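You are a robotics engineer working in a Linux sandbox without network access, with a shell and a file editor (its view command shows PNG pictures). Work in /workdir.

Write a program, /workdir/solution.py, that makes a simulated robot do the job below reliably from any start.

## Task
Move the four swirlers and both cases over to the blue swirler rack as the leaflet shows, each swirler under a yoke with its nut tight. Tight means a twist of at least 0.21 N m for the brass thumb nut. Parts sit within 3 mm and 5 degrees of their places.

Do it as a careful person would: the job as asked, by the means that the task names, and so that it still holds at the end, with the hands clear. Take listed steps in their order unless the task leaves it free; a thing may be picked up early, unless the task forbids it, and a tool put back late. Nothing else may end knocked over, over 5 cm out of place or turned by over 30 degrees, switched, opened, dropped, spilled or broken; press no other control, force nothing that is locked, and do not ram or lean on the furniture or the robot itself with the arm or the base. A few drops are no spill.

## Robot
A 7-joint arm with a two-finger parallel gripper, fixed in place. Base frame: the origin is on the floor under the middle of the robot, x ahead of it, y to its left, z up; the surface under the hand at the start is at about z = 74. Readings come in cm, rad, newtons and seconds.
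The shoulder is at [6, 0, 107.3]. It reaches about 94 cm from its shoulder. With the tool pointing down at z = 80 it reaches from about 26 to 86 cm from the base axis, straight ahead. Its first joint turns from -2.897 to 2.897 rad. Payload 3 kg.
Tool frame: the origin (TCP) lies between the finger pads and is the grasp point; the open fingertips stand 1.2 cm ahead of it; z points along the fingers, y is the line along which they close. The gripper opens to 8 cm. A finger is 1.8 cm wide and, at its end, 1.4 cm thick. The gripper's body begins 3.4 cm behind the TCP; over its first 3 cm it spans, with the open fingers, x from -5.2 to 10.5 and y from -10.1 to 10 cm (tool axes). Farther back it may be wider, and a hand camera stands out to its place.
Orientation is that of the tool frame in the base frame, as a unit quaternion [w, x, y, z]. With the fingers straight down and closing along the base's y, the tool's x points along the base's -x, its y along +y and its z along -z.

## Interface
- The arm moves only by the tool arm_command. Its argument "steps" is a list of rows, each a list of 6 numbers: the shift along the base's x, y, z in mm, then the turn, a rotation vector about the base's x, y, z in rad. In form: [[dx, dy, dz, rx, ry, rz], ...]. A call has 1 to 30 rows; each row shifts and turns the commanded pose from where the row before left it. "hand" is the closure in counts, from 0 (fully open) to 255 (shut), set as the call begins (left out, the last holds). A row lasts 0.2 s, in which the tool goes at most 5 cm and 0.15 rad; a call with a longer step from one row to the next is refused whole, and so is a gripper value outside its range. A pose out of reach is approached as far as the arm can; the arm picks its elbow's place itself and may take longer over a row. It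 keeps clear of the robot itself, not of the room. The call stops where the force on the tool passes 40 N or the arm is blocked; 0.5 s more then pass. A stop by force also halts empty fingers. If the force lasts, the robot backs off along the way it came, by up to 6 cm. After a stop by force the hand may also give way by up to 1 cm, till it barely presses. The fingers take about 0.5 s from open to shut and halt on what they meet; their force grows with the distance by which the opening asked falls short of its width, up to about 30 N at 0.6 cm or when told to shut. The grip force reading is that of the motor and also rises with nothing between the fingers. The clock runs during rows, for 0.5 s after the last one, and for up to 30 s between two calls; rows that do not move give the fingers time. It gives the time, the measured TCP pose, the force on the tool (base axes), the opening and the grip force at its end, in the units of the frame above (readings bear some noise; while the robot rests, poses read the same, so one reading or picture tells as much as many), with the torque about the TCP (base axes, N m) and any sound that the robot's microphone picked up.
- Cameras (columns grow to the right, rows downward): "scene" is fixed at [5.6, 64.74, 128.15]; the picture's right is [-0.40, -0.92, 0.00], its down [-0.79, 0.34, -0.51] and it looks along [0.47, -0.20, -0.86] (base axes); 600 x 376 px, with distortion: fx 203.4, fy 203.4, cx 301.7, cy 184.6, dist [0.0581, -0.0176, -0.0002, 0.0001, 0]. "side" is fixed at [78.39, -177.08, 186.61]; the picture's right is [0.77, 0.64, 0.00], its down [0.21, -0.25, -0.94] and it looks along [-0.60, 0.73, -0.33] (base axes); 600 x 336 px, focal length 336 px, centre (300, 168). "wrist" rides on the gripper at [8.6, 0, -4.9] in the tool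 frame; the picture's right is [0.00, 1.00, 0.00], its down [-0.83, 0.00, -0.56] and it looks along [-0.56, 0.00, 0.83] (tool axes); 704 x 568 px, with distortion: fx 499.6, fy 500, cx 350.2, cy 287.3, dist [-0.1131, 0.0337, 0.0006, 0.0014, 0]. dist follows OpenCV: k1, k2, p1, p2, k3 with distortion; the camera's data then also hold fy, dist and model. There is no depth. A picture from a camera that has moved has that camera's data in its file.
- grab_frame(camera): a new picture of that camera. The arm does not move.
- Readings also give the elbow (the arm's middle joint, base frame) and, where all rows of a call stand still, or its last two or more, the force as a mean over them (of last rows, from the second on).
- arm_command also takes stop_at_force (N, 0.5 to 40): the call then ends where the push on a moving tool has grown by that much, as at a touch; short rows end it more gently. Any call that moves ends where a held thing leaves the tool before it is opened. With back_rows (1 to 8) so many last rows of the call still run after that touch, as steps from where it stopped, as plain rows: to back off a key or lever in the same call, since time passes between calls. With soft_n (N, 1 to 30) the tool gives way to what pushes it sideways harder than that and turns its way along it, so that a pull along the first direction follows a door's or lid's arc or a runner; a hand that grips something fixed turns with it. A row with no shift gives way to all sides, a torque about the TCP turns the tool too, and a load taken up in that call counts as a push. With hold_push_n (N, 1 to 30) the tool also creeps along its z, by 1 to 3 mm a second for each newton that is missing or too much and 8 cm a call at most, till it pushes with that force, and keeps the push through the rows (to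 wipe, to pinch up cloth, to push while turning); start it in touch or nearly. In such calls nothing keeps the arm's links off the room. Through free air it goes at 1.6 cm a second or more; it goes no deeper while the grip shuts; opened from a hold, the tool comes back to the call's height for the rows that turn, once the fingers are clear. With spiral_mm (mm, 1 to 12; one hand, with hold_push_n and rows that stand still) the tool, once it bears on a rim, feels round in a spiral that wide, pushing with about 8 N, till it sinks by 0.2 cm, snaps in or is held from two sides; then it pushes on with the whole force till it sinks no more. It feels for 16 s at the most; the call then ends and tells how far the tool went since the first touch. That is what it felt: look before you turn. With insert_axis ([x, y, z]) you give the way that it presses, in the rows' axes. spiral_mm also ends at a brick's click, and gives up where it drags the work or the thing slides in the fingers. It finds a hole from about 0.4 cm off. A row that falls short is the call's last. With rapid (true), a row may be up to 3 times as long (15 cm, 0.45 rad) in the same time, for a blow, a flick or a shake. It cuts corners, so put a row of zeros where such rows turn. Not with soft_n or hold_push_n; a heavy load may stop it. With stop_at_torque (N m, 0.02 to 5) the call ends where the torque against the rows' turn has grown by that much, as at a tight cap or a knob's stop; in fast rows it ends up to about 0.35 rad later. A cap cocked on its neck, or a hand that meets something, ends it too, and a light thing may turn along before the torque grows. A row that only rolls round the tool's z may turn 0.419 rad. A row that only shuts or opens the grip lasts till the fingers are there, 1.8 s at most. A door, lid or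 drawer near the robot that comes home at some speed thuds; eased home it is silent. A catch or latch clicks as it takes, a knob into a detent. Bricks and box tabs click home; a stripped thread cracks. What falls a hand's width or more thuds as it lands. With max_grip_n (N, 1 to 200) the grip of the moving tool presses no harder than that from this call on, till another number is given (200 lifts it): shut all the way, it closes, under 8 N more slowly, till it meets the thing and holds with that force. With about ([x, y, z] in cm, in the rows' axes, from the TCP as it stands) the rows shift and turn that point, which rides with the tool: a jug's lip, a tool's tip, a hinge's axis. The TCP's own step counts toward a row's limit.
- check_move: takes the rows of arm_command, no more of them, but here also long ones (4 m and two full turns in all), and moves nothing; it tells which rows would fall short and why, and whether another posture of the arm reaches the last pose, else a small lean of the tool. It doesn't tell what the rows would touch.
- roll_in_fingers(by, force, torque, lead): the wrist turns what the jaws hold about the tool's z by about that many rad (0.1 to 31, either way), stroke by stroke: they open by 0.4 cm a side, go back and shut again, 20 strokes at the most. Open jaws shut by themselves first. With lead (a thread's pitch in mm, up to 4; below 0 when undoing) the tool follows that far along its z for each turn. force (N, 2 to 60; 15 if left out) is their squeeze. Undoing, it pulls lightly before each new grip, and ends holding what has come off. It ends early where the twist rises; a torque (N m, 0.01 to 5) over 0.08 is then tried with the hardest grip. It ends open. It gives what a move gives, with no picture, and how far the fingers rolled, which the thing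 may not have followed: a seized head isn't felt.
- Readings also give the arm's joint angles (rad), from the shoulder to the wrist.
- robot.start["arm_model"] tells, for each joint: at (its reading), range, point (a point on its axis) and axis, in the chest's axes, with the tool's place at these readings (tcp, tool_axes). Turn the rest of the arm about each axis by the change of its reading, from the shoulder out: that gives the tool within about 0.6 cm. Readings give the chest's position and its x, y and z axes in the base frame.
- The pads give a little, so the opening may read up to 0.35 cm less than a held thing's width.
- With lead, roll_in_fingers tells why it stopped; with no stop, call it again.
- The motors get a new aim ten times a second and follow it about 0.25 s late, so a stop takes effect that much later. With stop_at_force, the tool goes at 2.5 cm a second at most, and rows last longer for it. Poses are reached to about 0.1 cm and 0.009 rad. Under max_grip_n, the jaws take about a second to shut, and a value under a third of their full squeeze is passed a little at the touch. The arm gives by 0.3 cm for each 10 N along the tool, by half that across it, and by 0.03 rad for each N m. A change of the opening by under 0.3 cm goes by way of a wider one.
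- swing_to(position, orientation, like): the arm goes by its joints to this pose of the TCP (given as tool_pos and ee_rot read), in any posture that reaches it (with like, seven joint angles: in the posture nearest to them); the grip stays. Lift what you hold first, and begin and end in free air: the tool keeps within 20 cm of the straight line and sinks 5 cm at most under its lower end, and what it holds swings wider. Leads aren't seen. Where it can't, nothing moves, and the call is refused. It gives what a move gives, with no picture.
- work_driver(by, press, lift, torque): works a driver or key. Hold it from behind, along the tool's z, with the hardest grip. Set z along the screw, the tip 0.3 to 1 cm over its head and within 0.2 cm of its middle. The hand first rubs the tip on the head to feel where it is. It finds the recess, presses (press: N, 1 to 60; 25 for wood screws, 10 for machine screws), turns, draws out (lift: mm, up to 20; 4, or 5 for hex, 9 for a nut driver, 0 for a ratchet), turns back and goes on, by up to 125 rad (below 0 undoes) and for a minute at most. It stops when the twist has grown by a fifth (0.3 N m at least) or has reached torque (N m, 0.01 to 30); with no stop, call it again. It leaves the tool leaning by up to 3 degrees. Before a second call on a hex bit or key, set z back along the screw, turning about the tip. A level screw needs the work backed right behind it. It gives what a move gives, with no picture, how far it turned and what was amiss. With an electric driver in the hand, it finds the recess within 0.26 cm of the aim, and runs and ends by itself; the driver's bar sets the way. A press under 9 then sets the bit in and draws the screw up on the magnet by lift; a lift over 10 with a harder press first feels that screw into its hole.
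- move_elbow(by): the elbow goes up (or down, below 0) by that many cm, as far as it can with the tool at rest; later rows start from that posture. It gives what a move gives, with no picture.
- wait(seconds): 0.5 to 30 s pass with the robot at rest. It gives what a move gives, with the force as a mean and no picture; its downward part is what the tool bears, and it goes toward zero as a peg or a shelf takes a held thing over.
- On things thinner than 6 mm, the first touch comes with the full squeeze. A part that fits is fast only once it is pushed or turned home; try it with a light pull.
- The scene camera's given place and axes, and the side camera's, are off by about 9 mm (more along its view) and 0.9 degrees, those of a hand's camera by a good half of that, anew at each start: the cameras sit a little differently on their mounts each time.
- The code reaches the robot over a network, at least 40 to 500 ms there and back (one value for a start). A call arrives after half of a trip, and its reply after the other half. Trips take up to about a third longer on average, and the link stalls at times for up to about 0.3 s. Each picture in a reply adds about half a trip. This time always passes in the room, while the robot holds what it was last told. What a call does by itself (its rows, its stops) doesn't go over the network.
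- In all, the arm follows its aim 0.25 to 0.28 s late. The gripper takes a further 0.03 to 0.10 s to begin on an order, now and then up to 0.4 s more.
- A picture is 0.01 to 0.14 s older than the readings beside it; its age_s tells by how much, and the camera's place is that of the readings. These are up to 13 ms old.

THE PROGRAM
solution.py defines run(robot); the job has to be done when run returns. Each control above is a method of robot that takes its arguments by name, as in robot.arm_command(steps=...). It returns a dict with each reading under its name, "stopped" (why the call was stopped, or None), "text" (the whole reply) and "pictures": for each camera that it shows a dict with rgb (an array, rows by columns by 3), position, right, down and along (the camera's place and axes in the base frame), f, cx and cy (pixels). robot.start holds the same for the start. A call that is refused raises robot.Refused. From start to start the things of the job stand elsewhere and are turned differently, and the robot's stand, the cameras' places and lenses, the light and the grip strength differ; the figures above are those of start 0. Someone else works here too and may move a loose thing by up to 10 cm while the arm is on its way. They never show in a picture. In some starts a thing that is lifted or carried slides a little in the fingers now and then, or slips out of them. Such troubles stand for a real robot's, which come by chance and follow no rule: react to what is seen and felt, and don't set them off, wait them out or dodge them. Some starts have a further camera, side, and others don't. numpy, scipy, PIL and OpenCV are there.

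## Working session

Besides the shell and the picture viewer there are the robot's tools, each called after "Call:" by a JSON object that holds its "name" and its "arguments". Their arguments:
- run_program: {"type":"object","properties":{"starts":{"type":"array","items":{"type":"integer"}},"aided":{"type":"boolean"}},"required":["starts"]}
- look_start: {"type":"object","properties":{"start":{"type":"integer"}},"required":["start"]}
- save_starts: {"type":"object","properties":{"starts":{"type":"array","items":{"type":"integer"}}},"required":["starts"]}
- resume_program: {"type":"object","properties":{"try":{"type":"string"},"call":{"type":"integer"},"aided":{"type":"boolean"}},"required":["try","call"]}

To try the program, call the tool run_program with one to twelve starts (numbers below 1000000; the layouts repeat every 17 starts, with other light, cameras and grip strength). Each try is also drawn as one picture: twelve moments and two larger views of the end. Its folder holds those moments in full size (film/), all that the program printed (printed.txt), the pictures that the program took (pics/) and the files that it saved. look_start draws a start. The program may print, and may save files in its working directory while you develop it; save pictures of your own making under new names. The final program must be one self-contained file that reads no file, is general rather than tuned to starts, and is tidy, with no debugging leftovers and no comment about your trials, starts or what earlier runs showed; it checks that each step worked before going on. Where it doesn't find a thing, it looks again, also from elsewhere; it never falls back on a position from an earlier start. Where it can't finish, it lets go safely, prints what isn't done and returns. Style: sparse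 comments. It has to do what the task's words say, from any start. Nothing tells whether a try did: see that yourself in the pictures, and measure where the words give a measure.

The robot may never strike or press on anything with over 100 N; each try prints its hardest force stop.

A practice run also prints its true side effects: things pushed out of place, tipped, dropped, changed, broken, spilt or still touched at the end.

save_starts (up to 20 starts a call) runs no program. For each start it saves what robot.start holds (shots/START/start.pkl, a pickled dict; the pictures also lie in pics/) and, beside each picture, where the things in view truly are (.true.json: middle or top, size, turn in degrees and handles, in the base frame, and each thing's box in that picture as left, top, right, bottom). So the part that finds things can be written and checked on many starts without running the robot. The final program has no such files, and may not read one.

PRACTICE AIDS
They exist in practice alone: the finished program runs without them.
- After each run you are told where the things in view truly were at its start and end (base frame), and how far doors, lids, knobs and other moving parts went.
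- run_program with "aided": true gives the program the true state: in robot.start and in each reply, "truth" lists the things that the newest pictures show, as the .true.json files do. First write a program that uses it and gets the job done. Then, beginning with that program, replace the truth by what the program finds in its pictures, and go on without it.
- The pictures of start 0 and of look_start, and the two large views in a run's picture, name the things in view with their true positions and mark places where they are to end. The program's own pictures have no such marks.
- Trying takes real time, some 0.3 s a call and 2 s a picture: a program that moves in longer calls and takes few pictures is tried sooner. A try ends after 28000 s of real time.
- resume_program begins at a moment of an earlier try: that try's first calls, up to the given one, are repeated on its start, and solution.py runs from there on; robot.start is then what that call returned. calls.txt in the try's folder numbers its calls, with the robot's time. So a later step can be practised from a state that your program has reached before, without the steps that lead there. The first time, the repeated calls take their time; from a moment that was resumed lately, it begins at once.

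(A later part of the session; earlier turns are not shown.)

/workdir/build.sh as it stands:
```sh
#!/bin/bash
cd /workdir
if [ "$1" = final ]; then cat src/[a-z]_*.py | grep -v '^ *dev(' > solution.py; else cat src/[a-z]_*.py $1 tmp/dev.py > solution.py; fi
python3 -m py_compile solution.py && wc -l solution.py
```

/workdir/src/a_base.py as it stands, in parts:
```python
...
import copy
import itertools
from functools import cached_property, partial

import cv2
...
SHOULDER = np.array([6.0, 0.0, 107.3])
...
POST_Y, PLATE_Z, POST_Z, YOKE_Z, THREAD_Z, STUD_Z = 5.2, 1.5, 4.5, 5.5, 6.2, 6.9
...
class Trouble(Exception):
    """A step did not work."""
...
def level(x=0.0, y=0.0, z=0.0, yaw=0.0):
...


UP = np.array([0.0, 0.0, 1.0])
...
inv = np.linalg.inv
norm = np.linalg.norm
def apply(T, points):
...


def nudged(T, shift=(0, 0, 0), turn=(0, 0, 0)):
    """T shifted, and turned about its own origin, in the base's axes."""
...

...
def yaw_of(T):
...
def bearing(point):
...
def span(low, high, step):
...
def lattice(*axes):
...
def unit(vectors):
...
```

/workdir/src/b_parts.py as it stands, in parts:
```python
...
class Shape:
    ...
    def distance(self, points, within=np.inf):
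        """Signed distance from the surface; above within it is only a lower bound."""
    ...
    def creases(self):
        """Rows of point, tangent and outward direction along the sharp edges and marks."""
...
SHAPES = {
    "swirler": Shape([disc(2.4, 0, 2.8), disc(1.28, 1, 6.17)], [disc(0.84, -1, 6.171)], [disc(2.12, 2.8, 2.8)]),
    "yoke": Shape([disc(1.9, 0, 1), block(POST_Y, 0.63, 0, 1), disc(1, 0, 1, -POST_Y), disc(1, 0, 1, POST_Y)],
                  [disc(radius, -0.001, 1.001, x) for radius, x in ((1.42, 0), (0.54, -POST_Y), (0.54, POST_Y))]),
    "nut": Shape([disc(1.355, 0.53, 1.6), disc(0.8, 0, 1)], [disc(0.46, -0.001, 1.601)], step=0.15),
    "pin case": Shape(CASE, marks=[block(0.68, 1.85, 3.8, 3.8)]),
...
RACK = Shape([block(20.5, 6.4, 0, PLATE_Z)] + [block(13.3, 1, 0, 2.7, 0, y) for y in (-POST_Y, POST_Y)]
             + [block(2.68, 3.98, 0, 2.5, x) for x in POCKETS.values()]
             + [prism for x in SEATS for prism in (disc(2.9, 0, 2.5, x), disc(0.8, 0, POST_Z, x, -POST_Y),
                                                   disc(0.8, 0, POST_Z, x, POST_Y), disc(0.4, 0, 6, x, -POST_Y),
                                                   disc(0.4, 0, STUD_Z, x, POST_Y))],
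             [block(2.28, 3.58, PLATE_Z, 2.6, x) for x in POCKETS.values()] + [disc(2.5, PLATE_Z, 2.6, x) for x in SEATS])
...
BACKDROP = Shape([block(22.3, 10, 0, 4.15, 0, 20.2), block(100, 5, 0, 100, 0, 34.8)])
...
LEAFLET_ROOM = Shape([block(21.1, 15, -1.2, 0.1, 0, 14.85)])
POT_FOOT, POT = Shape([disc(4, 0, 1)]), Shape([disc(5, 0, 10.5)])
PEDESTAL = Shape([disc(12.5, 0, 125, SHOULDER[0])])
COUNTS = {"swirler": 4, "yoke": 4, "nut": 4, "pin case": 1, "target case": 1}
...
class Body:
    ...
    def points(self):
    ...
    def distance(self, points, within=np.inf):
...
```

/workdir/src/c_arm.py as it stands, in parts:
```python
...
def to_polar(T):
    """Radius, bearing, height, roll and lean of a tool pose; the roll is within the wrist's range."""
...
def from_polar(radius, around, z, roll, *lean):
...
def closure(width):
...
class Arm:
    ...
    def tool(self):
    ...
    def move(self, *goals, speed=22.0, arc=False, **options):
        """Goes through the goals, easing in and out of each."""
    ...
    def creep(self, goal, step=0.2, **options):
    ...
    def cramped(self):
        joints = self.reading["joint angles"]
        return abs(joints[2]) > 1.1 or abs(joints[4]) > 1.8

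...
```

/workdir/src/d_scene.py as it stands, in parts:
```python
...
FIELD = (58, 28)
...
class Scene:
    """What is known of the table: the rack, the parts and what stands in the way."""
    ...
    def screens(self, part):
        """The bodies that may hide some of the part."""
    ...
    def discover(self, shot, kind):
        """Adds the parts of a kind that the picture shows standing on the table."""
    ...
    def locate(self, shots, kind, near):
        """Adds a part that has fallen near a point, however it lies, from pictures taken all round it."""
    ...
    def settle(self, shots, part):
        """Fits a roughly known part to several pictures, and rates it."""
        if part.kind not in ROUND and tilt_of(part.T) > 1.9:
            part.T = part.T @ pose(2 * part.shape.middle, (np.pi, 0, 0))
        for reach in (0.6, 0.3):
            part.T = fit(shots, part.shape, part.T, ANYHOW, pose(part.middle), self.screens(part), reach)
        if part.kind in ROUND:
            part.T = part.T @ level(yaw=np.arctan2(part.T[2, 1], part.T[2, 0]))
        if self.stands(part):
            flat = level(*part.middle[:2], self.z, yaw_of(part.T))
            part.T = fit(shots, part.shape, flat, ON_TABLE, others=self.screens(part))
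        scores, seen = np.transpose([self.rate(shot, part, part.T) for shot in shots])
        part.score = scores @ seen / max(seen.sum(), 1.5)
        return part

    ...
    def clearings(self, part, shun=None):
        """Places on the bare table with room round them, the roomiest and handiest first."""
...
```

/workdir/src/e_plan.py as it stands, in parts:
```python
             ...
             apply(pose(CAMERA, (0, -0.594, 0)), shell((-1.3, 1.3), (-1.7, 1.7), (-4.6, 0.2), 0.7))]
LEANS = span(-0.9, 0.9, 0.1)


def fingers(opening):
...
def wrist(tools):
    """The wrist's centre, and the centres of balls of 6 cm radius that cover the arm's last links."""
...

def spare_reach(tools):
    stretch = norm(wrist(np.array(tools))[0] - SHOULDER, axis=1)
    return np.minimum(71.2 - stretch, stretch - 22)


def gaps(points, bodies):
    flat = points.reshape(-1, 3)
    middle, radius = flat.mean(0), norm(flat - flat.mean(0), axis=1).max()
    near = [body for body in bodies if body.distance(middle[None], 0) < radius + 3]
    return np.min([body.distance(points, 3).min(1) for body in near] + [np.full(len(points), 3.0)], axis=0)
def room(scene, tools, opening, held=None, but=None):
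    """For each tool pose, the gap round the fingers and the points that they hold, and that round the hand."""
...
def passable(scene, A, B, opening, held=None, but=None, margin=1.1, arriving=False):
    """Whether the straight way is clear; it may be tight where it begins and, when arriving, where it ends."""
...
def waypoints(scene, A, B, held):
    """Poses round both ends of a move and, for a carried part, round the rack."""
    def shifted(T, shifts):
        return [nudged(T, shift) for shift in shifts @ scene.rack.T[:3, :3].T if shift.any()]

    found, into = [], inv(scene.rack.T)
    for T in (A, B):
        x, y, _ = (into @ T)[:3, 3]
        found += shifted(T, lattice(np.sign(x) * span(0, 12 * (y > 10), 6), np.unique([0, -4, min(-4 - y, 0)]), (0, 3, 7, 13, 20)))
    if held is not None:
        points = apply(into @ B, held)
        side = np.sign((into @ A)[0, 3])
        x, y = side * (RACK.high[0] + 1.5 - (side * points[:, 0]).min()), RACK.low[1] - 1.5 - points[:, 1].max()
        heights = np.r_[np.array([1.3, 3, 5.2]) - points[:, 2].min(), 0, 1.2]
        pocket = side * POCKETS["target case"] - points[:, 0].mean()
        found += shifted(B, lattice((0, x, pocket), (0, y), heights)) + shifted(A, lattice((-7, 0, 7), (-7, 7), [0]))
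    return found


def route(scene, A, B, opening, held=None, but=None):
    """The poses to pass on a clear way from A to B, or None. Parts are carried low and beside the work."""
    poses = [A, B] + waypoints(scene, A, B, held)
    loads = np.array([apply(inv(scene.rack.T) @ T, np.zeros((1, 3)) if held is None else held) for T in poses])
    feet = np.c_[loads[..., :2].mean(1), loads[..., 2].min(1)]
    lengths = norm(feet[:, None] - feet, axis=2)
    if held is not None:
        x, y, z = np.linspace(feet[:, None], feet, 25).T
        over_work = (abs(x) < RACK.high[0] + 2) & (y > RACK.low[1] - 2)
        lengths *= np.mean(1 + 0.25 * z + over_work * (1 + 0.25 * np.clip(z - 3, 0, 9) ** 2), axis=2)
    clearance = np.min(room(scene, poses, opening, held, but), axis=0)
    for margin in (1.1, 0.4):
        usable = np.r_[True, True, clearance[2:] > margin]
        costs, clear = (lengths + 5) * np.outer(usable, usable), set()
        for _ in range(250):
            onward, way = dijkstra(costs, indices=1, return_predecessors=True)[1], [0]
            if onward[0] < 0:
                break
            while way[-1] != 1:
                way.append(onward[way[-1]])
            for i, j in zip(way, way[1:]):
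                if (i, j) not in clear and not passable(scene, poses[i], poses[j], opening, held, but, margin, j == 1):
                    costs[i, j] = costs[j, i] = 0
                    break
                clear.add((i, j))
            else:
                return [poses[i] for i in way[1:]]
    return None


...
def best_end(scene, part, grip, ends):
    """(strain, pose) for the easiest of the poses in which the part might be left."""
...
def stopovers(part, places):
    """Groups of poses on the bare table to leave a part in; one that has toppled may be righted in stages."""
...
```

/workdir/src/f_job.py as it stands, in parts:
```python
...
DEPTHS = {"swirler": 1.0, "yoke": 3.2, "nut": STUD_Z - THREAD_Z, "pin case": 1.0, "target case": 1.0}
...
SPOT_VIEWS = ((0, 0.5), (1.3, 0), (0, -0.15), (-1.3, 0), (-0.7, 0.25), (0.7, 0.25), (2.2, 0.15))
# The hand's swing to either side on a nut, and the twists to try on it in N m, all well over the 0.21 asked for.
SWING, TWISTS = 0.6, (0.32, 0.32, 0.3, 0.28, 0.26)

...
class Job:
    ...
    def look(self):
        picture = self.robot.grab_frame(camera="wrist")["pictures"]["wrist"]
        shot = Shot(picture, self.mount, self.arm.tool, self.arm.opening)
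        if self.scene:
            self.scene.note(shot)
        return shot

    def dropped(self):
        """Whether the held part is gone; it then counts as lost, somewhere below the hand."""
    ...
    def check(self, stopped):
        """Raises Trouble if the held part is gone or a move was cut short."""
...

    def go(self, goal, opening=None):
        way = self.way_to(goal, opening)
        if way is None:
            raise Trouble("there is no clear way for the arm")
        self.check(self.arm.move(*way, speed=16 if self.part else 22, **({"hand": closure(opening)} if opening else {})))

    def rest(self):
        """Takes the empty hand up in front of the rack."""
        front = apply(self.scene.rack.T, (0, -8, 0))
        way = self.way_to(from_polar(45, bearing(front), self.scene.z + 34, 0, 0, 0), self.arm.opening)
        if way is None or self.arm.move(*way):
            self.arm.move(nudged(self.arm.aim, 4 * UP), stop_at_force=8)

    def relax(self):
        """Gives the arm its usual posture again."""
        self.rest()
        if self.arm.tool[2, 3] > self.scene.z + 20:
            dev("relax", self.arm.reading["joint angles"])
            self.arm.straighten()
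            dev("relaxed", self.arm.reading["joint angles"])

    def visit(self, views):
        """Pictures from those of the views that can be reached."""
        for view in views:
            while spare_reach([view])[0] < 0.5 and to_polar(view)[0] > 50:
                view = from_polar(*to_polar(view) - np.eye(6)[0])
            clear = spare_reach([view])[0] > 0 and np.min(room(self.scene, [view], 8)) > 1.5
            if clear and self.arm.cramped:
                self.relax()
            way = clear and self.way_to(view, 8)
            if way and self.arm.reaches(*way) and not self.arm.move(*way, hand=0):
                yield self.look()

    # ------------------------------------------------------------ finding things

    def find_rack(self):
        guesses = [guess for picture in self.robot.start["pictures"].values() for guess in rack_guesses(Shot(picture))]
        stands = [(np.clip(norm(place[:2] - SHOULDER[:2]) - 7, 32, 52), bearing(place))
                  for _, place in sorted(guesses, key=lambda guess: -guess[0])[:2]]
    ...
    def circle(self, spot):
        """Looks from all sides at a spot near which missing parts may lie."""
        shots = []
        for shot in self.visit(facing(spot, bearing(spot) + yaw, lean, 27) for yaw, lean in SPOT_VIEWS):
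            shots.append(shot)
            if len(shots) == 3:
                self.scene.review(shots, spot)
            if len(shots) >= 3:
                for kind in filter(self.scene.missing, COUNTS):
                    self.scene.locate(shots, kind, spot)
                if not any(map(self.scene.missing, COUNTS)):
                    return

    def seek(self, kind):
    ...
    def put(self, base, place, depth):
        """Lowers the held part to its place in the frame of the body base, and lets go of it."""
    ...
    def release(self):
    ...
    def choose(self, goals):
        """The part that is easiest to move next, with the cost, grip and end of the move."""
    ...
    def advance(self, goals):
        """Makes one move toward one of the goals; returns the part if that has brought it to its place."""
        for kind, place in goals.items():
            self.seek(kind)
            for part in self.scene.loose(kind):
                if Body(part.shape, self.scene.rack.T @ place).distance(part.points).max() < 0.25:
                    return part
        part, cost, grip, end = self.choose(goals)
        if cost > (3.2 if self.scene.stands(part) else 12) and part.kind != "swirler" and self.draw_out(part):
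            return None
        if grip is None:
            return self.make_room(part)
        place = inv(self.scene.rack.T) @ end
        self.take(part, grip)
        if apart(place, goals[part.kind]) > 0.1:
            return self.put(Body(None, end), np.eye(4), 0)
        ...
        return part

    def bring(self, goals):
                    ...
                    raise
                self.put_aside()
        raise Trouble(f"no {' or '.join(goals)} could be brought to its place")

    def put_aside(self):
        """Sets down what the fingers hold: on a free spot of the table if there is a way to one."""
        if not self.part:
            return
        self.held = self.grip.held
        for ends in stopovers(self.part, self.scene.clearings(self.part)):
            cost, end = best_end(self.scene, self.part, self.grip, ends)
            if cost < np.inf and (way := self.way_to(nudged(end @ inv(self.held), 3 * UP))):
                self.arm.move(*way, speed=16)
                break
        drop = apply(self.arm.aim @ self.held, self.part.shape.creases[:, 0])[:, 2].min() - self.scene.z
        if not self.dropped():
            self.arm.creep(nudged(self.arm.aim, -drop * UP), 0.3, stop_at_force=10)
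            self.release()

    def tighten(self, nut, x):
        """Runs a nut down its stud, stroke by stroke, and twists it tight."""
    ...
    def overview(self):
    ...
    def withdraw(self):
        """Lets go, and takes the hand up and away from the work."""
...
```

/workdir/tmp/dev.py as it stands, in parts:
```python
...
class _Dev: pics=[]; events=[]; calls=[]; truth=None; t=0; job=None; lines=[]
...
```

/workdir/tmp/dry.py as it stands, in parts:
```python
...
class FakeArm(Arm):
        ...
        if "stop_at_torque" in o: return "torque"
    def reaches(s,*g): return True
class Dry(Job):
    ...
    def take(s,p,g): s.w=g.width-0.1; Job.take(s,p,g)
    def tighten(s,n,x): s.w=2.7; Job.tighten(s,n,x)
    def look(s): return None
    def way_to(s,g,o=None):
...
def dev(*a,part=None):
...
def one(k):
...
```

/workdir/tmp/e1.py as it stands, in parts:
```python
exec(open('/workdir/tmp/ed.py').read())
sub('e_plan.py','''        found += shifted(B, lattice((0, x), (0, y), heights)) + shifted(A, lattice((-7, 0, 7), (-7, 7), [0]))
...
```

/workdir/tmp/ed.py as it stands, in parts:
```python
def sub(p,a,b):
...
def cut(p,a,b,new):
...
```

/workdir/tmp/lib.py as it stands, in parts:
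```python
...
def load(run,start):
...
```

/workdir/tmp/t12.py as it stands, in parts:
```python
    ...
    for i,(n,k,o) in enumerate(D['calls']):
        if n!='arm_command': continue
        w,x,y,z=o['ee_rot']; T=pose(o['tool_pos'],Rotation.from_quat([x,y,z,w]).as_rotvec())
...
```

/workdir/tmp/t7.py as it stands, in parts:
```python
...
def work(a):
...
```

```bash
cd /workdir && export OMP_NUM_THREADS=1 OPENBLAS_NUM_THREADS=1 && cp -r src tmp/src_019 && python3 - <<'E'
exec(open('/workdir/tmp/ed.py').read())
sub('src/e_plan.py','''def spare_reach(tools):
    stretch = norm(wrist(np.array(tools))[0] - SHOULDER, axis=1)
    return np.minimum(71.2 - stretch, stretch - 22)
''','''def spare_reach(tools):
    """How far each pose is from stretching or folding the arm fully, or bending the wrist back to its end."""
    tools = np.array(tools)
    way, along = wrist(tools)[0] - SHOULDER, tools[:, :3, 2]
    stretch = norm(way, axis=1)
    forearm = np.arccos(np.clip((476 + stretch ** 2) / (78.6 * stretch), -1, 1)) - np.arcsin(way[:, 2] / stretch) + 0.21
    bend = np.arctan2(-along[:, 2], (along[:, :2] * unit(way[:, :2])).sum(1)) - forearm
    return np.min([71.2 - stretch, stretch - 22, 5 * (bend + 0.55)], axis=0)
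''')
cut('src/c_arm.py','''        return abs(joints[2]) > 1.1''','''    def reaches''','''        return abs(joints[2]) > 1.1 or abs(joints[4]) > 1.8 or joints[5] < -0.55

    def swing(self, goal):
        """Goes to a pose by the joints, into the usual posture with the elbow up."""
        radius, around, _, roll, *_ = to_polar(goal)
        turn = np.roll(Rotation.from_matrix(goal[:3, :3]).as_quat(), 1)
        self.reading = self.robot.swing_to(position=goal[:3, 3].tolist(), orientation=turn.tolist(),
                                           like=[around, 0.035 * (radius - 52), 0, 2.2, 0, 1.0, -roll])
        self.aim = self.tool

''')
cut('src/f_job.py','''    def go(self''','''    def visit''','''    def go(self, goal, opening=None):
        way = self.way_to(goal, opening)
        if way is None or self.part and not self.arm.reaches(*way):
            raise Trouble("there is no clear way for the arm")
        self.check(self.arm.move(*way, speed=16) if self.part else self.arm.move(*way, hand=closure(opening)))

    def reach(self, goal, opening):
        """Goes to a pose if there is a clear way that the arm can follow; tells whether it got there."""
        way = self.way_to(goal, opening)
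        if not (way and self.arm.reaches(*way)):
            return False
        return not (self.arm.move(*way, speed=16) if self.part else self.arm.move(*way, hand=closure(opening)))

    def home(self, height=34, lean=0.0, roll=0.0):
        front = bearing(apply(self.scene.rack.T, (0, -8, 0)))
        return from_polar(45, front, self.scene.z + height, 0, 0, lean) @ level(yaw=-roll)

    def rest(self):
        """Takes the hand up in front of the rack, as upright as the arm's posture allows."""
        for _ in range(10):
            stands = itertools.product((0, to_polar(self.arm.aim)[3]), ((34, 0), (24, 0.35), (24, 0.7)))
            if any(self.reach(self.home(*stand, roll), self.arm.opening) for roll, stand in stands):
                return
            self.arm.move(nudged(self.arm.aim, 4 * UP), stop_at_force=8)
            if self.arm.tool[2, 3] > self.scene.z + 20:
                return
        raise Trouble("the hand could not be raised")

    def relax(self):
        """Gives the arm its usual posture again if it is cramped."""
        if self.arm.cramped:
            dev("relax", self.arm.reading["joint angles"])
            self.rest()
            dev("raised", self.arm.reading["joint angles"], to_polar(self.arm.tool))
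            self.arm.swing(self.home())
            dev("relaxed", self.arm.reading["joint angles"])

''')
sub('src/f_job.py','''            clear = spare_reach([view])[0] > 0 and np.min(room(self.scene, [view], 8)) > 1.5
            if clear and self.arm.cramped:
                self.relax()
            way = clear and self.way_to(view, 8)
            if way and self.arm.reaches(*way) and not self.arm.move(*way, hand=0):
                yield self.look()
''','''            if spare_reach([view])[0] > 0 and np.min(room(self.scene, [view], 8)) > 1.5:
                self.relax()
                if self.reach(view, 8):
                    yield self.look()
''')
cut('src/f_job.py','''    def put_aside''','''    def tighten''','''    def put_aside(self):
        """Sets down what the fingers hold: on a free spot of the table if there is a way to one."""
        self.relax()
        if not self.part:
            return
        self.held = self.grip.held
        for ends in stopovers(self.part, self.scene.clearings(self.part)):
            cost, end = best_end(self.scene, self.part, self.grip, ends)
            if self.dropped() or cost < np.inf and self.reach(nudged(end @ inv(self.held), 3 * UP), None):
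                break
        if self.part and not self.dropped():
            drop = apply(self.arm.aim @ self.held, self.part.shape.creases[:, 0])[:, 2].min() - self.scene.z
            self.arm.creep(nudged(self.arm.aim, -drop * UP), 0.3, stop_at_force=10)
            self.release()

''')
sub('src/f_job.py','''        self.put_aside()
        if self.scene:
            self.rest()
''','''        if self.scene:
            self.put_aside()
            self.rest()
''')
sub('src/f_job.py','''        part, cost, grip, end = self.choose(goals)
''','''        self.relax()
        part, cost, grip, end = self.choose(goals)
''')
sub('src/f_job.py','''all well over the 0.21 asked for.
SWING, TWISTS = 0.6, (0.32, 0.32, 0.3, 0.28, 0.26)''','''all over the 0.21 asked for.
SWING, TWISTS = 0.6, (0.32, 0.32, 0.3, 0.28, 0.26, 0.25, 0.24, 0.23)''')
sub('src/f_job.py','''                    self.scene.locate(shots, kind, spot)
''','''                    self.scene.locate(shots, kind, spot)
                for kind in filter(self.scene.missing, COUNTS):
                    self.scene.discover(shot, kind)
''')
sub('src/d_scene.py','''        part.score = scores @ seen / max(seen.sum(), 1.5)
''','''        gap = min(part.points[:, 2].min() - self.z, *(body.distance(part.points).min() for body in self.screens(part)))
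        part.score = scores @ seen / max(seen.sum(), 1.5) * (gap < 1.5)
''')
E
cat tmp/ed.py; cat tmp/x_drop.py; cat tmp/dry.py; sed -n '/def cramped/,/def reaches/p' src/c_arm.py
```

```text
def sub(p,a,b):
    p='/workdir/src/'+p; s=open(p).read(); assert s.count(a)==1,(p,a,s.count(a)); open(p,'w').write(s.replace(a,b))
def cut(p,a,b,new):
    p='/workdir/src/'+p; s=open(p).read(); i=s.index(a); j=s.index(b,i+1) if b else len(s); open(p,'w').write(s[:i]+new+s[j:])


# ---- practice only: let parts go on purpose to exercise the recovery
_P={'swirler':0.3,'yoke':0.35,'nut':0.5,'pin case':0.8,'target case':0.8}
_move=Arm.move
def _dropping(self,*goals,**k):
    j=_Dev.job
    if j.part and k.get('speed')==16 and _Dev.armed and abs(apply(inv(j.scene.rack.T),goals[-1][:3,3])[:2]-[0,0]).max()<21 and _Dev.rng.random()<_P[j.part.kind]:
        _Dev.armed=False
        got=[]; f=self.follow; self.follow=lambda poses,**o: got.extend(poses)
        _move(self,*goals,**k); del self.follow
        uv=np.array([apply(inv(j.scene.rack.T)@T@j.held,j.part.shape.middle) for T in got])
        over=np.flatnonzero((abs(uv[:,0])<22)&(uv[:,1]>-9)&(uv[:,1]<7))
        n=_Dev.rng.choice(over[:-2]) if len(over)>2 else len(got)-1
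        stopped=self.follow(got[:n+1])
        if self.opening>0.6:
            dev('DROP',j.part.kind,uv[n])
            self.grip(j.grip.width+1); self.move(nudged(self.aim,3*UP)); self.grip(0)
        return stopped
    return _move(self,*goals,**k)
Arm.move=_dropping
def run(robot):
    _Dev.rng=np.random.default_rng(int(abs(robot.start['pictures']['wrist']['rgb'].astype(int).sum())))
    job=Job(robot); job.tighten=lambda nut,x:None
    for name,step in job.steps()[:-1]:
        _Dev.armed=True; dev('STEP',name)
        try: step()
        except Trouble as e:
            dev('FAILED',name,str(e)); print(name,e); job.put_aside()
            bad=[p for p in job.scene.loose('nut') if not job.scene.stands(p)]
            if 'nut' not in name or not bad: return
            for p in bad: p.place=inv(job.scene.rack.T)@p.T
    job.withdraw()
exec(open('/workdir/tmp/lib.py').read())
import time,os
from multiprocessing import Pool
class FakeArm(Arm):
    def __init__(s,T): s.aim=T; s.op=8; s.reading={'contact_force':[0,0,0],'gripper_force':30,'moment':[0,0,0],'stopped':None,'joint angles':[0]*7}; s.job=None; s.rows=0
    tool=property(lambda s:s.aim); opening=property(lambda s:s.op)
    def follow(s,poses,**o):
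        s.rows+=len(poses)+3
        if 'hand' in o: s.op=8*(1-o['hand']/255) or s.job.w
        s.aim=poses[-1]
        if o.get('stop_at_force')==5: s.aim=nudged(s.aim,0.35*UP); return 'stop'
        if o.get('stop_at_force')==3: s.aim=nudged(s.aim,0.5*UP); return 'stop'
        if "stop_at_torque" in o: return "torque"
    def reaches(s,*g): return True
class Dry(Job):
    def spot(s,p): return True
    def gauge(s,sp): return 0
    def take(s,p,g): s.w=g.width-0.1; Job.take(s,p,g)
    def tighten(s,n,x): s.w=2.7; Job.tighten(s,n,x)
    def look(s): return None
    def way_to(s,g,o=None):
        t=time.time(); w=Job.way_to(s,g,o)
        if s.part and w and os.environ.get('WAYS') or time.time()-t>4: LOG.append(f'    way {s.part and s.part.kind} {time.time()-t:.1f}s '+' '.join(','.join(map(str,apply(inv(s.scene.rack.T),T[:3,3]).round().astype(int))) for T in w or ()))
        return w
    def seek(s,*k):
        for p in s.scene.parts:
            if not p.score: p.score=1; next(s.visit([facing(p.middle,bearing(p.middle)+y,0.25,30) for y in (0,.8,-.8)]+s.table_views()))
    def confirm(s,part,place):
        at = apply(s.scene.rack.T @ place, part.shape.middle)
        next(s.visit(facing(at, s.ahead + yaw, 0, 17) for yaw in (0, 0.5, -0.5))); part.T=s.scene.rack.T@place; part.place=place
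LOG=[]
def dev(*a,part=None):
    if a[0]=='plan' and a[1]>1: LOG.append(f"  {part.kind} {apply(inv(J.scene.rack.T),part.middle)[:2].round(0)} cost {a[1]:.2f} {None if a[2] is None else a[2][3:].round(2)} w {a[3]}")
    if a[0] in('TROUBLE','draw'): LOG.append('  '+' '.join(str(np.round(x,2)) if not isinstance(x,str) else x for x in a))
def one(k):
    global J
    LOG.clear(); t0=time.time(); sc=true_scene(layout_logs()[k]); J=j=Dry.__new__(Dry); j.scene=sc; j.part=None; j.arm=FakeArm(j.table_views()[-1]); j.arm.job=j
    try:
        for x in SEATS: j.bring({"swirler": level(x, 0, PLATE_Z)})
        for x in SEATS: j.bring({"yoke": level(x, 0, POST_Z, QUARTER)})
        for x in SEATS: j.tighten(j.bring({"nut": level(x, POST_Y, THREAD_Z)}), x)
        pockets = {kind: level(x, 0, PLATE_Z, QUARTER) for kind, x in POCKETS.items()}
        while pockets: del pockets[j.bring(pockets).kind]
    except Trouble as e: LOG.append(f'FAILED {e}')
    return f'layout {k} {time.time()-t0:.0f}s rows {j.arm.rows}\n'+'\n'.join(dict.fromkeys(LOG))
if __name__=='__main__':
    for r in Pool(2).imap(one,[int(a) for a in sys.argv[1:]] or range(17)): print(r,flush=True)
    def cramped(self):
        joints = self.reading["joint angles"]
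        return abs(joints[2]) > 1.1 or abs(joints[4]) > 1.8

    def straighten(self):
        """Takes the usual posture, with the elbow up, while the tool stays where it is."""
        radius, around, _, roll, *_ = to_polar(self.aim)
        self.reading = self.robot.swing_to(position=self.reading["tool_pos"], orientation=self.reading["ee_rot"],
                                           like=[around, 0.035 * (radius - 52), 0, 2.2, 0, 1.0, -roll])
        self.aim = self.tool

    def reaches(self, *goals):Traceback (most recent call last):
  File "<stdin>", line 2, in <module>
  File "<string>", line 2, in sub
FileNotFoundError: [Errno 2] No such file or directory: '/workdir/src/src/e_plan.py'
```

```bash
cd /workdir && export OMP_NUM_THREADS=1 OPENBLAS_NUM_THREADS=1 && python3 - <<'E'
exec(open('/workdir/tmp/ed.py').read())
sub('e_plan.py','''def spare_reach(tools):
    stretch = norm(wrist(np.array(tools))[0] - SHOULDER, axis=1)
    return np.minimum(71.2 - stretch, stretch - 22)
''','''def spare_reach(tools):
    """How far each pose is from stretching or folding the arm fully, or bending the wrist back to its end."""
    tools = np.array(tools)
    way, along = wrist(tools)[0] - SHOULDER, tools[:, :3, 2]
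    stretch = norm(way, axis=1)
    corner = np.arccos(np.clip((FOREARM ** 2 + stretch ** 2 - UPPER_ARM ** 2) / (2 * FOREARM * stretch), -1, 1))
    slope = corner - np.arcsin(way[:, 2] / stretch) + CRANK
    bend = np.arctan2(-along[:, 2], (along[:, :2] * unit(way[:, :2])).sum(1)) - slope
    return np.min([71.2 - stretch, stretch - 22, 5 * (bend + 0.55)], axis=0)
''')
sub('e_plan.py','''LEANS = span(-0.9, 0.9, 0.1)
''','''LEANS = span(-0.9, 0.9, 0.1)
UPPER_ARM, FOREARM, CRANK = 32.7, 39.3, 0.21
''')
sub('e_plan.py','''    if held is not None:
        x, y, z = np.linspace''','''    if held is not None and feet[0, 2] < 20:
        x, y, z = np.linspace''')
sub('e_plan.py','Parts are carried low and beside the work.','Carried parts stay low and beside the work.')
cut('c_arm.py','''        return abs(joints[2]) > 1.1''','''    def reaches''','''        return abs(joints[2]) > 1.1 or abs(joints[4]) > 1.8 or joints[5] < -0.55

    def swing(self, goal):
        """Goes to a pose by the joints, into the usual posture with the elbow up, if that can be done."""
        radius, around, _, roll, *_ = to_polar(goal)
        turn = np.roll(Rotation.from_matrix(goal[:3, :3]).as_quat(), 1)
        with suppress(self.robot.Refused):
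            self.reading = self.robot.swing_to(position=goal[:3, 3].tolist(), orientation=turn.tolist(),
                                               like=[around, 0.035 * (radius - 52), 0, 2.2, 0, 1.0, -roll])
            self.aim = self.tool

''')
sub('a_base.py','''import itertools
''','''import itertools
from contextlib import suppress
''')
cut('f_job.py','''    def go(self''','''    def visit''','''    def go(self, goal, opening=None):
        way = self.way_to(goal, opening)
        if way is None or not self.arm.reaches(*way):
            raise Trouble("there is no clear way for the arm")
        self.check(self.arm.move(*way, speed=16) if self.part else self.arm.move(*way, hand=closure(opening)))

    def gets_to(self, goal, opening=None):
        with suppress(Trouble):
            self.go(goal, opening)
            return True
        return False

    def home(self, roll=0.0, height=34, lean=0.0):
        front = bearing(apply(self.scene.rack.T, (0, -8, 0)))
        return from_polar(45, front, self.scene.z + height, 0, 0, lean) @ level(yaw=-roll)

    def rest(self):
        """Takes the hand up in front of the rack, as upright as the arm's posture allows."""
        for _ in range(10):
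            stands = itertools.product((0, to_polar(self.arm.aim)[3]), ((34, 0), (24, -0.35), (24, -0.6)))
            if any(self.gets_to(self.home(roll, *stand), self.arm.opening) for roll, stand in stands):
                return
            if self.arm.tool[2, 3] > self.scene.z + 20:
                return
            self.arm.move(nudged(self.arm.aim, 4 * UP), stop_at_force=8)
        raise Trouble("the hand could not be raised")

    def relax(self):
        """Gives a cramped arm its usual posture again."""
        if self.arm.cramped:
            dev("relax", self.arm.reading["joint angles"])
            self.rest()
            dev("raised", self.arm.reading["joint angles"], to_polar(self.arm.tool))
            self.arm.swing(self.home())
            dev("relaxed", self.arm.reading["joint angles"], self.arm.reading["stopped"])

''')
sub('f_job.py','''            clear = spare_reach([view])[0] > 0 and np.min(room(self.scene, [view], 8)) > 1.5
            if clear and self.arm.cramped:
                self.relax()
            way = clear and self.way_to(view, 8)
            if way and self.arm.reaches(*way) and not self.arm.move(*way, hand=0):
                yield self.look()
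''','''            if spare_reach([view])[0] > 0 and np.min(room(self.scene, [view], 8)) > 1.5:
                self.relax()
                if self.gets_to(view, 8):
                    yield self.look()
''')
cut('f_job.py','''    def put_aside''','''    def tighten''','''    def put_aside(self):
        """Sets down what the fingers hold: on a free spot of the table if there is a way to one."""
        self.relax()
        if not self.part:
            return
        self.held = self.grip.held
        for ends in stopovers(self.part, self.scene.clearings(self.part)):
            cost, end = best_end(self.scene, self.part, self.grip, ends)
            if cost < np.inf and self.gets_to(nudged(end @ inv(self.held), 3 * UP)) or not self.part:
                break
        if self.part and not self.dropped():
            drop = apply(self.arm.aim @ self.held, self.part.shape.creases[:, 0])[:, 2].min() - self.scene.z
            self.arm.creep(nudged(self.arm.aim, -drop * UP), 0.3, stop_at_force=10)
            self.release()

''')
sub('f_job.py','''        self.put_aside()
        if self.scene:
            self.rest()
''','''        if self.scene:
            self.put_aside()
            self.rest()
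''')
sub('f_job.py','''        part, cost, grip, end = self.choose(goals)
''','''        self.relax()
        part, cost, grip, end = self.choose(goals)
''')
sub('f_job.py','''all well over the 0.21 asked for.
SWING, TWISTS = 0.6, (0.32, 0.32, 0.3, 0.28, 0.26)''','''all over the 0.21 asked for.
SWING, TWISTS = 0.6, (0.32, 0.32, 0.3, 0.28, 0.26, 0.25, 0.24, 0.23)''')
sub('f_job.py','''                    self.scene.locate(shots, kind, spot)
''','''                    self.scene.locate(shots, kind, spot)
                for kind in filter(self.scene.missing, COUNTS):
                    self.scene.discover(shot, kind)
''')
sub('d_scene.py','''        part.score = scores @ seen / max(seen.sum(), 1.5)
''','''        gap = min(part.points[:, 2].min() - self.z, *(body.distance(part.points).min() for body in self.screens(part)))
        part.score = scores @ seen / max(seen.sum(), 1.5) * (gap < 1.5)
''')
E
time python3 tmp/dry.py > tmp/dry_new.txt 2>&1; cat tmp/dry_new.txt | cut -c1-140
```

```text
layout 0 48s rows 2157
  yoke [ -1. -14.] cost 1.20 [1.85 0.   0.4 ] w 3.8
  nut [29. 26.] cost inf None w None
  draw 2.42 [77.86  0.47 76.76  2.91 -0.09  0.6 ] [-1.53 -3.7   0.  ]
  nut [30. 22.] cost 1.24 [ 0.7   0.14 -0.3 ] w 2.8
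    way nut 4.2s 30,22,3 37,15,3 30,-4,10 23,-9,5 -10,-9,11 -10,5,11 -10,5,10
  target case [29.  9.] cost 1.12 [ 1.74 -0.   -0.  ] w 7
layout 1 56s rows 2072
  yoke [ -7. -12.] cost 2.17 [-1.29 -0.   -0.4 ] w 3.8
  yoke [  8. -11.] cost 5.73 [-1.6   0.07 -0.3 ] w 2
  draw 0.0 [37.02  0.23 76.27  0.03 -0.   -0.  ] [-4.  0.  0.]
  pin case [28. 15.] cost 1.26 [-0.51  0.    0.1 ] w 4.4
layout 2 41s rows 2082
  yoke [ -8. -10.] cost 3.56 [1.33 0.   0.3 ] w 2
  draw 0.08 [44.04  0.8  76.21 -0.28 -0.   -0.  ] [-2.83 -2.83  0.  ]
  target case [30. 18.] cost 1.63 [ 2.43  0.   -0.  ] w 4.4
layout 3 45s rows 2129
  swirler [-30.  14.] cost 1.11 [-1.06  0.   -0.4 ] w 2.6
  yoke [ 24. -13.] cost 2.86 [-1.44  0.   -0.1 ] w 1.26
  nut [28. 23.] cost 2.86 [-0.12  0.14 -0.2 ] w 2.8
layout 4 54s rows 2133
  swirler [-36.  21.] cost 1.51 [-0.19 -0.   -0.7 ] w 2.6
  yoke [ -8. -12.] cost 1.89 [ 1.03 -0.07  0.1 ] w 3.8
  yoke [  8. -13.] cost 2.46 [ 1.52 -0.07  0.2 ] w 3.8
  pin case [25. 15.] cost 3.86 [ 1.98  0.   -0.5 ] w 7
  draw 0.26 [67.88  0.53 79.08 -1.05 -0.    0.1 ] [ 2.83 -2.83  0.  ]
  pin case [29. 15.] cost 1.12 [ 2.03 -0.   -0.  ] w 7
layout 5 46s rows 2038
  yoke [ -3. -12.] cost 2.83 [ 1.57 -0.07  0.2 ] w 3.8
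    way nut 4.7s 40,13,3 40,13,6 23,-9,7 17,-9,3 -3,-9,10 -3,5,10 -3,5,9
  nut [27. 21.] cost 2.34 [-0.13  0.14 -0.  ] w 2.8
layout 6 37s rows 2096
  yoke [  4. -11.] cost inf None w None
  draw 0.02 [43.37  0.84 76.23  0.2  -0.   -0.  ] [-2.83 -2.83  0.  ]
  target case [37. 19.] cost 1.31 [ 0.32  0.   -0.2 ] w 7
layout 7 33s rows 2183
  nut [28. 18.] cost inf None w None
  draw 3.07 [83.87  0.46 76.65  2.41 -0.08  0.3 ] [-0. -4.  0.]
  nut [31. 15.] cost inf None w None
  draw 0.78 [80.94  0.5  77.03  1.08  0.   -0.3 ] [-1.53 -3.7   0.  ]
  pin case [40.  7.] cost 1.20 [ 0.4 -0.  -0.4] w 4.4
layout 8 37s rows 2091
  swirler [-31.  16.] cost 1.89 [2.3 0.  0.9] w 2.6
  yoke [  4. -13.] cost 2.01 [2.23 0.   0.6 ] w 3.8
layout 9 38s rows 2061
  swirler [-29.  16.] cost 1.23 [-0.94  0.   -0.7 ] w 2.6
  yoke [  7. -14.] cost 2.07 [ 2.01 -0.    0.6 ] w 3.8
  target case [33. 22.] cost 1.18 [-0.33  0.   -0.3 ] w 4.4
layout 10 41s rows 2133
  nut [27. 24.] cost inf None w None
  draw 0.66 [72.66  0.39 77.08 -0.13  0.   -0.4 ] [-0. -4.  0.]
layout 11 69s rows 2287
  yoke [  6. -13.] cost 2.81 [ 1.22 -0.07 -0.1 ] w 3.8
  nut [24. 25.] cost inf None w None
  draw 1.45 [75.73  0.66 76.71 -0.15  0.08 -0.4 ] [ 1.85 -0.77  0.  ]
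  nut [26. 26.] cost inf None w None
  draw 1.24 [76.61  0.64 77.12 -0.11  0.   -0.5 ] [-0. -4.  0.]
  nut [29. 23.] cost 1.61 [-0.14  0.14 -0.3 ] w 2.8
layout 12 40s rows 2164
  swirler [-28.  22.] cost 3.56 [1.92 0.   0.9 ] w 2.6
  yoke [ -7. -11.] cost 4.24 [ 1.65 -0.    0.6 ] w 3.8
  draw 0.01 [41.16  1.25 76.22  0.06 -0.   -0.  ] [-2.83 -2.83  0.  ]
  yoke [ -7. -15.] cost 1.00 [ 1.61 -0.    0.4 ] w 3.8
layout 13 35s rows 2042
  swirler [-32.  16.] cost 1.23 [-0.73  0.   -0.6 ] w 2.6
  yoke [ -7. -14.] cost 1.25 [1.7 0.  0.5] w 3.8
  nut [25. 13.] cost 2.68 [ 1.85  0.07 -0.5 ] w 2.8
    way nut 4.3s 25,13,3 25,13,6 23,5,7 23,-9,3 -10,-9,5 -10,-9,11 -10,5,10
layout 14 31s rows 2060
  target case [26. 17.] cost 1.76 [ 1.83  0.   -0.4 ] w 7
layout 15 55s rows 2128
    way nut 6.1s 
  TROUBLE there is no clear way for the arm
  nut [25.  8.] cost 1.12 [ 1.49 -0.14 -0.1 ] w 2.8
  target case [32.  7.] cost 1.11 [ 1.68  0.   -0.  ] w 7
layout 16 43s rows 2067
  yoke [ -6. -13.] cost 1.62 [ 1.12 -0.    0.2 ] w 3.8
  yoke [  8. -13.] cost 2.46 [ 1.55 -0.07  0.2 ] w 3.8
real	6m17.932s
user	12m22.014s
sys	0m1.389s
```

```bash
cd /workdir && export OMP_NUM_THREADS=1 OPENBLAS_NUM_THREADS=1 && cat > tmp/t13.py <<'E'
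src=open('/workdir/tmp/dry.py').read().split("if __name__")[0]; exec(src)
_route=route
def route(scene,A,B,opening,held=None,but=None):
    w=_route(scene,A,B,opening,held,but)
    if w is None and held is not None:
        print('A',apply(inv(scene.rack.T),A[:3,3]),to_polar(A),spare_reach([A]),room(scene,[A],opening,held,but))
        print('B',apply(inv(scene.rack.T),B[:3,3]),to_polar(B),spare_reach([B]),room(scene,[B],opening,held,but))
        pickle.dump((A,B,opening,held,[(p.kind,p.T,p is but) for p in scene.parts]),open('/workdir/tmp/r15.pkl','wb'))
        for p in scene.parts: print(p.kind,apply(inv(scene.rack.T),p.middle))
        W=waypoints(scene,A,B,held)
        print('fromA',[apply(inv(scene.rack.T),T[:3,3]).round() for T in W if passable(scene,A,T,opening,held,but,0.4)][:8])
        print('toB',[apply(inv(scene.rack.T),T[:3,3]).round() for T in W if passable(scene,T,B,opening,held,but,0.4,True)][:8])
    return w
print(one(15))
E
python3 tmp/t13.py
```

```text
A [33.686 22.762  2.955] [70.728 -0.344 76.962  0.675 -0.    -0.4  ] [3.985] (array([3.]), array([1.519]))
B [-3.355  5.092  9.455] [50.625  0.263 83.462  0.13  -0.    -0.4  ] [1.915] (array([0.901]), array([3.]))
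swirler [-10.2     0.      4.585]
yoke [-10.2   0.    5. ]
swirler [10.2    0.     4.585]
yoke [-3.4  0.   5. ]
swirler [3.4   0.    4.585]
yoke [10.2  0.   5. ]
swirler [-3.4    0.     4.585]
yoke [3.4 0.  5. ]
pin case [36.516 -5.831  1.875]
target case [31.83   7.074  1.875]
nut [33.648 22.872  0.8  ]
nut [3.4 5.2 6.3]
nut [24.631  7.982  0.8  ]
nut [10.2  5.2  6.3]
fromA [array([34., -4., 10.]), array([34., -4., 16.]), array([34., -4., 23.]), array([34., 19.,  3.]), array([34., 19.,  6.]), array([34., 19., 10.]), array([34., 19., 16.]), array([34., 19., 23.])]
toB [array([34., -4., 16.]), array([34., -4., 23.]), array([34., 19., 23.]), array([40., -4., 16.]), array([40., -4., 23.]), array([40., 19., 23.]), array([46., -4., 10.]), array([46., -4., 16.])]
layout 15 65s rows 2128
    way nut 11.2s 
  TROUBLE there is no clear way for the arm
    way nut 4.0s 32,20,3 32,16,6 23,5,7 23,-9,5 -3,-9,5 -3,-9,11 -3,5,11 -3,5,9
  nut [25.  8.] cost 1.12 [ 1.49 -0.14 -0.1 ] w 2.8
  target case [32.  7.] cost 1.11 [ 1.68  0.   -0.  ] w 7
```

```bash
cd /workdir && export OMP_NUM_THREADS=1 OPENBLAS_NUM_THREADS=1 && python3 - <<'E'
exec(open('/workdir/tmp/ed.py').read())
sub('e_plan.py','''    clearance = np.min(room(scene, poses, opening, held, but), axis=0)
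    for margin in (1.1, 0.4):
''','''    clearance = np.min(room(scene, poses, opening, held, but), axis=0) * (spare_reach(poses) > 0)
    for margin, toll in ((1.1, 5), (0.4, 5), (0.4, 1e4)):
''')
sub('e_plan.py','(lengths + 5) *','(lengths + toll) *')
E
cat > tmp/mkres.py <<'E'
import sys,pickle,base64,zlib,json,numpy as np
out=[]
for a in sys.argv[1:]:
    r,s,c=a.split(':'); c=int(c); D=pickle.load(open(f'/workdir/runs/{r}_start{s}/dev.pkl','rb'))
    l=[p for p in D['pics'] if p['call']<=c][-1]; st=l['state']; o=[x[2] for x in D['calls'][:c] if x[0]=='arm_command'][-1]
    L=lambda x:None if x is None else np.asarray(x).tolist()
    out.append(dict(pos=o['tool_pos'],mount=L(l['mount']),rack=L(l['rack']),table=L(st['table']),frame=L(st['frame']),leaflet=L(st['leaflet']),bare=L(st['bare']),pots=L(st['pots']),held=L(st['held']),parts=[(k,L(T),float(sc),bool(p),bool(h)) for k,T,sc,p,h in st['parts']]))
blob=base64.b64encode(zlib.compress(json.dumps(out).encode())).decode()
open('/workdir/tmp/x_res.py','w').write(f'''

import json,zlib,base64,types
_S=json.loads(zlib.decompress(base64.b64decode({blob!r})))
def run(robot):
    A=np.array; st=min(_S,key=lambda s:norm(A(s['pos'])-robot.start['tool_pos'])); job=Job(robot); job.mount=A(st['mount'])
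    job.scene=sc=Scene.__new__(Scene); sc.rack=Body(RACK,A(st['rack'])); sc.frame=A(st['frame']); sc.table=A(st['table'])
    sc.cells=apply(sc.frame, lattice(*(span(-half, half, 1) for half in FIELD), [0])); sc.bare=np.unpackbits(A(st['bare'],np.uint8))[:len(sc.cells)]>0
    sc.leaflet=Body(LEAFLET_ROOM,A(st['leaflet'])); sc.pots=[Body(POT,A(T)) for T in st['pots']]
    sc.fixed=[sc.rack,sc.leaflet,Body(BACKDROP,sc.frame@level(0,-2)),Body(PEDESTAL,np.eye(4))]; sc.backdrop=sc.fixed[2]; sc.parts=[]; it=None
    for k,T,s,p,h in st['parts']:
        b=Body(SHAPES[k],A(T),k,s); b.place=inv(sc.rack.T)@b.T if p else None; sc.parts.append(b)
        if h:
            it=b; job.held=A(st['held']); b.T=job.arm.tool@job.held
            if job.arm.reading['gripper_force']>10: job.part=b; job.grip=types.SimpleNamespace(held=job.held,width=job.arm.opening+0.1)
            else: b.T[2,3]-=2
    if job.part and not job.arm.cramped:
        job.put(sc.rack,level(-3.4,POST_Y,THREAD_Z,yaw_of(inv(sc.rack.T)@it.T)-1.18),DEPTHS['nut'])
    job.put_aside()
    dev('overview',len(job.overview()),job.arm.reading['joint angles']); job.withdraw(); print(_Dev.lines)
''')
E
python3 tmp/mkres.py 019:61:467 019:63:187 019:61:69 017:12:255 018:18:215 && ./build.sh tmp/x_res.py && python3 tmp/dry.py 15 0
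```

```text
1748 solution.py
layout 15 50s rows 2042
    way nut 8.7s 34,23,3 40,19,3 17,5,7 17,5,9 -3,5,9
  nut [25.  8.] cost 1.12 [ 1.49 -0.14 -0.1 ] w 2.8
  target case [32.  7.] cost 1.11 [ 1.68  0.   -0.  ] w 7
layout 0 50s rows 2157
  yoke [ -1. -14.] cost 1.20 [1.85 0.   0.4 ] w 3.8
  nut [29. 26.] cost inf None w None
  draw 2.42 [77.86  0.47 76.76  2.91 -0.09  0.6 ] [-1.53 -3.7   0.  ]
  nut [30. 22.] cost 1.24 [ 0.7   0.14 -0.3 ] w 2.8
    way nut 4.1s 30,22,3 37,15,3 30,-4,10 23,-9,5 -10,-9,11 -10,5,11 -10,5,10
  target case [29.  9.] cost 1.12 [ 1.74 -0.   -0.  ] w 7
```

Call:
{"name": "resume_program", "arguments": {"try": "019_start61", "call": 69}}

```text
start 61: the program ran to its end; ended at 150 s after 29 calls; force stops 0; side effects: none; picture: runs/020_start61/film.png
truly, at the start (base frame, cm): small swirler middle [12.2, 49.8, 77.1], turned -54.0 degrees; neck yoke middle [6.6, 43.3, 74.5], turned 29.0 degrees; small swirler middle [16.0, 57.2, 77.1], turned 76.0 degrees; neck yoke middle [16.3, 32.4, 74.5], turned 64.0 degrees; small swirler middle [20.1, 65.7, 77.1], turned -166.0 degrees; neck yoke middle [28.1, 22.5, 74.5], turned -157.0 degrees; small swirler middle [6.7, 61.9, 77.1], turned -66.0 degrees; neck yoke middle [41.1, 9.9, 74.5], turned 42.0 degrees; pin case middle [56.1, 6.5, 75.9], turned -40.0 degrees; target case middle [63.1, 12.8, 75.9], turned -100.0 degrees; brass thumb nut middle [47.8, 11.5, 74.8], turned -41.0 degrees; brass thumb nut middle [54.3, 17.7, 74.8], turned -16.0 degrees; brass thumb nut middle [71.5, 32.4, 74.8], turned 71.0 degrees; brass thumb nut middle [64.7, 26.4, 74.8], turned 165.0 degrees; blue swirler rack middle [35.4, 35.1, 77.4], turned -45.0 degrees
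truly, at the end (base frame, cm): small swirler middle [32.8, 33.1, 79.8], turned -90.0 degrees; neck yoke middle [6.6, 43.3, 74.5], turned 29.0 degrees; small swirler middle [16.0, 57.3, 77.1], turned 76.0 degrees; neck yoke middle [16.3, 32.4, 74.5], turned 64.0 degrees; small swirler middle [20.1, 65.7, 77.1], turned -166.0 degrees; neck yoke middle [28.1, 22.5, 74.5], turned -157.0 degrees; small swirler middle [6.7, 61.9, 77.1], turned -66.0 degrees; neck yoke middle [41.1, 9.9, 74.5], turned 42.0 degrees; pin case middle [56.1, 6.5, 75.9], turned -40.0 degrees; target case middle [63.1, 12.8, 75.9], turned -100.0 degrees; brass thumb nut middle [47.8, 11.5, 74.8], turned -41.0 degrees; brass thumb nut middle [54.3, 17.7, 74.8], turned -16.0 degrees; brass thumb nut middle [71.5, 32.4, 74.8], turned 71.0 degrees; brass thumb nut middle [64.7, 26.4, 74.8], turned 165.0 degrees; leaflet middle [49.4, 49.1, 91.3], turned -45.0 degrees; blue swirler rack middle [35.4, 35.1, 77.4], turned -45.0 degrees
['0s c0 p-1 relax [2.47 0.96 -1.11 2.71 -0.10 -0.58 1.24]', '121s c6 p-1 raised [2.68 0.26 -2.07 2.55 -1.86 -0.36 1.77] [45.04 0.89 98.02 -0.01 0.00 -0.60]', '121s c6 p-1 relaxed [2.68 0.26 -2.07 2.55 -1.86 -0.36 1.77] None', '144s c23 p1 overview 2 [1.88 -0.21 -1.18 2.44 -0.24 0.96 0.09]', '144s c23 p1 relax [1.88 -0.21 -1.18 2.44 -0.24 0.96 0.09]', '146s c25 p1 raised [1.81 -0.46 -0.84 2.35 -0.37 1.14 0.29] [44.98 0.89 108.02 0.00 -0.00 0.00]', '149s c26 p1 relaxed [0.78 -0.30 0.10 2.37 0.03 1.07 -0.03] None']
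```

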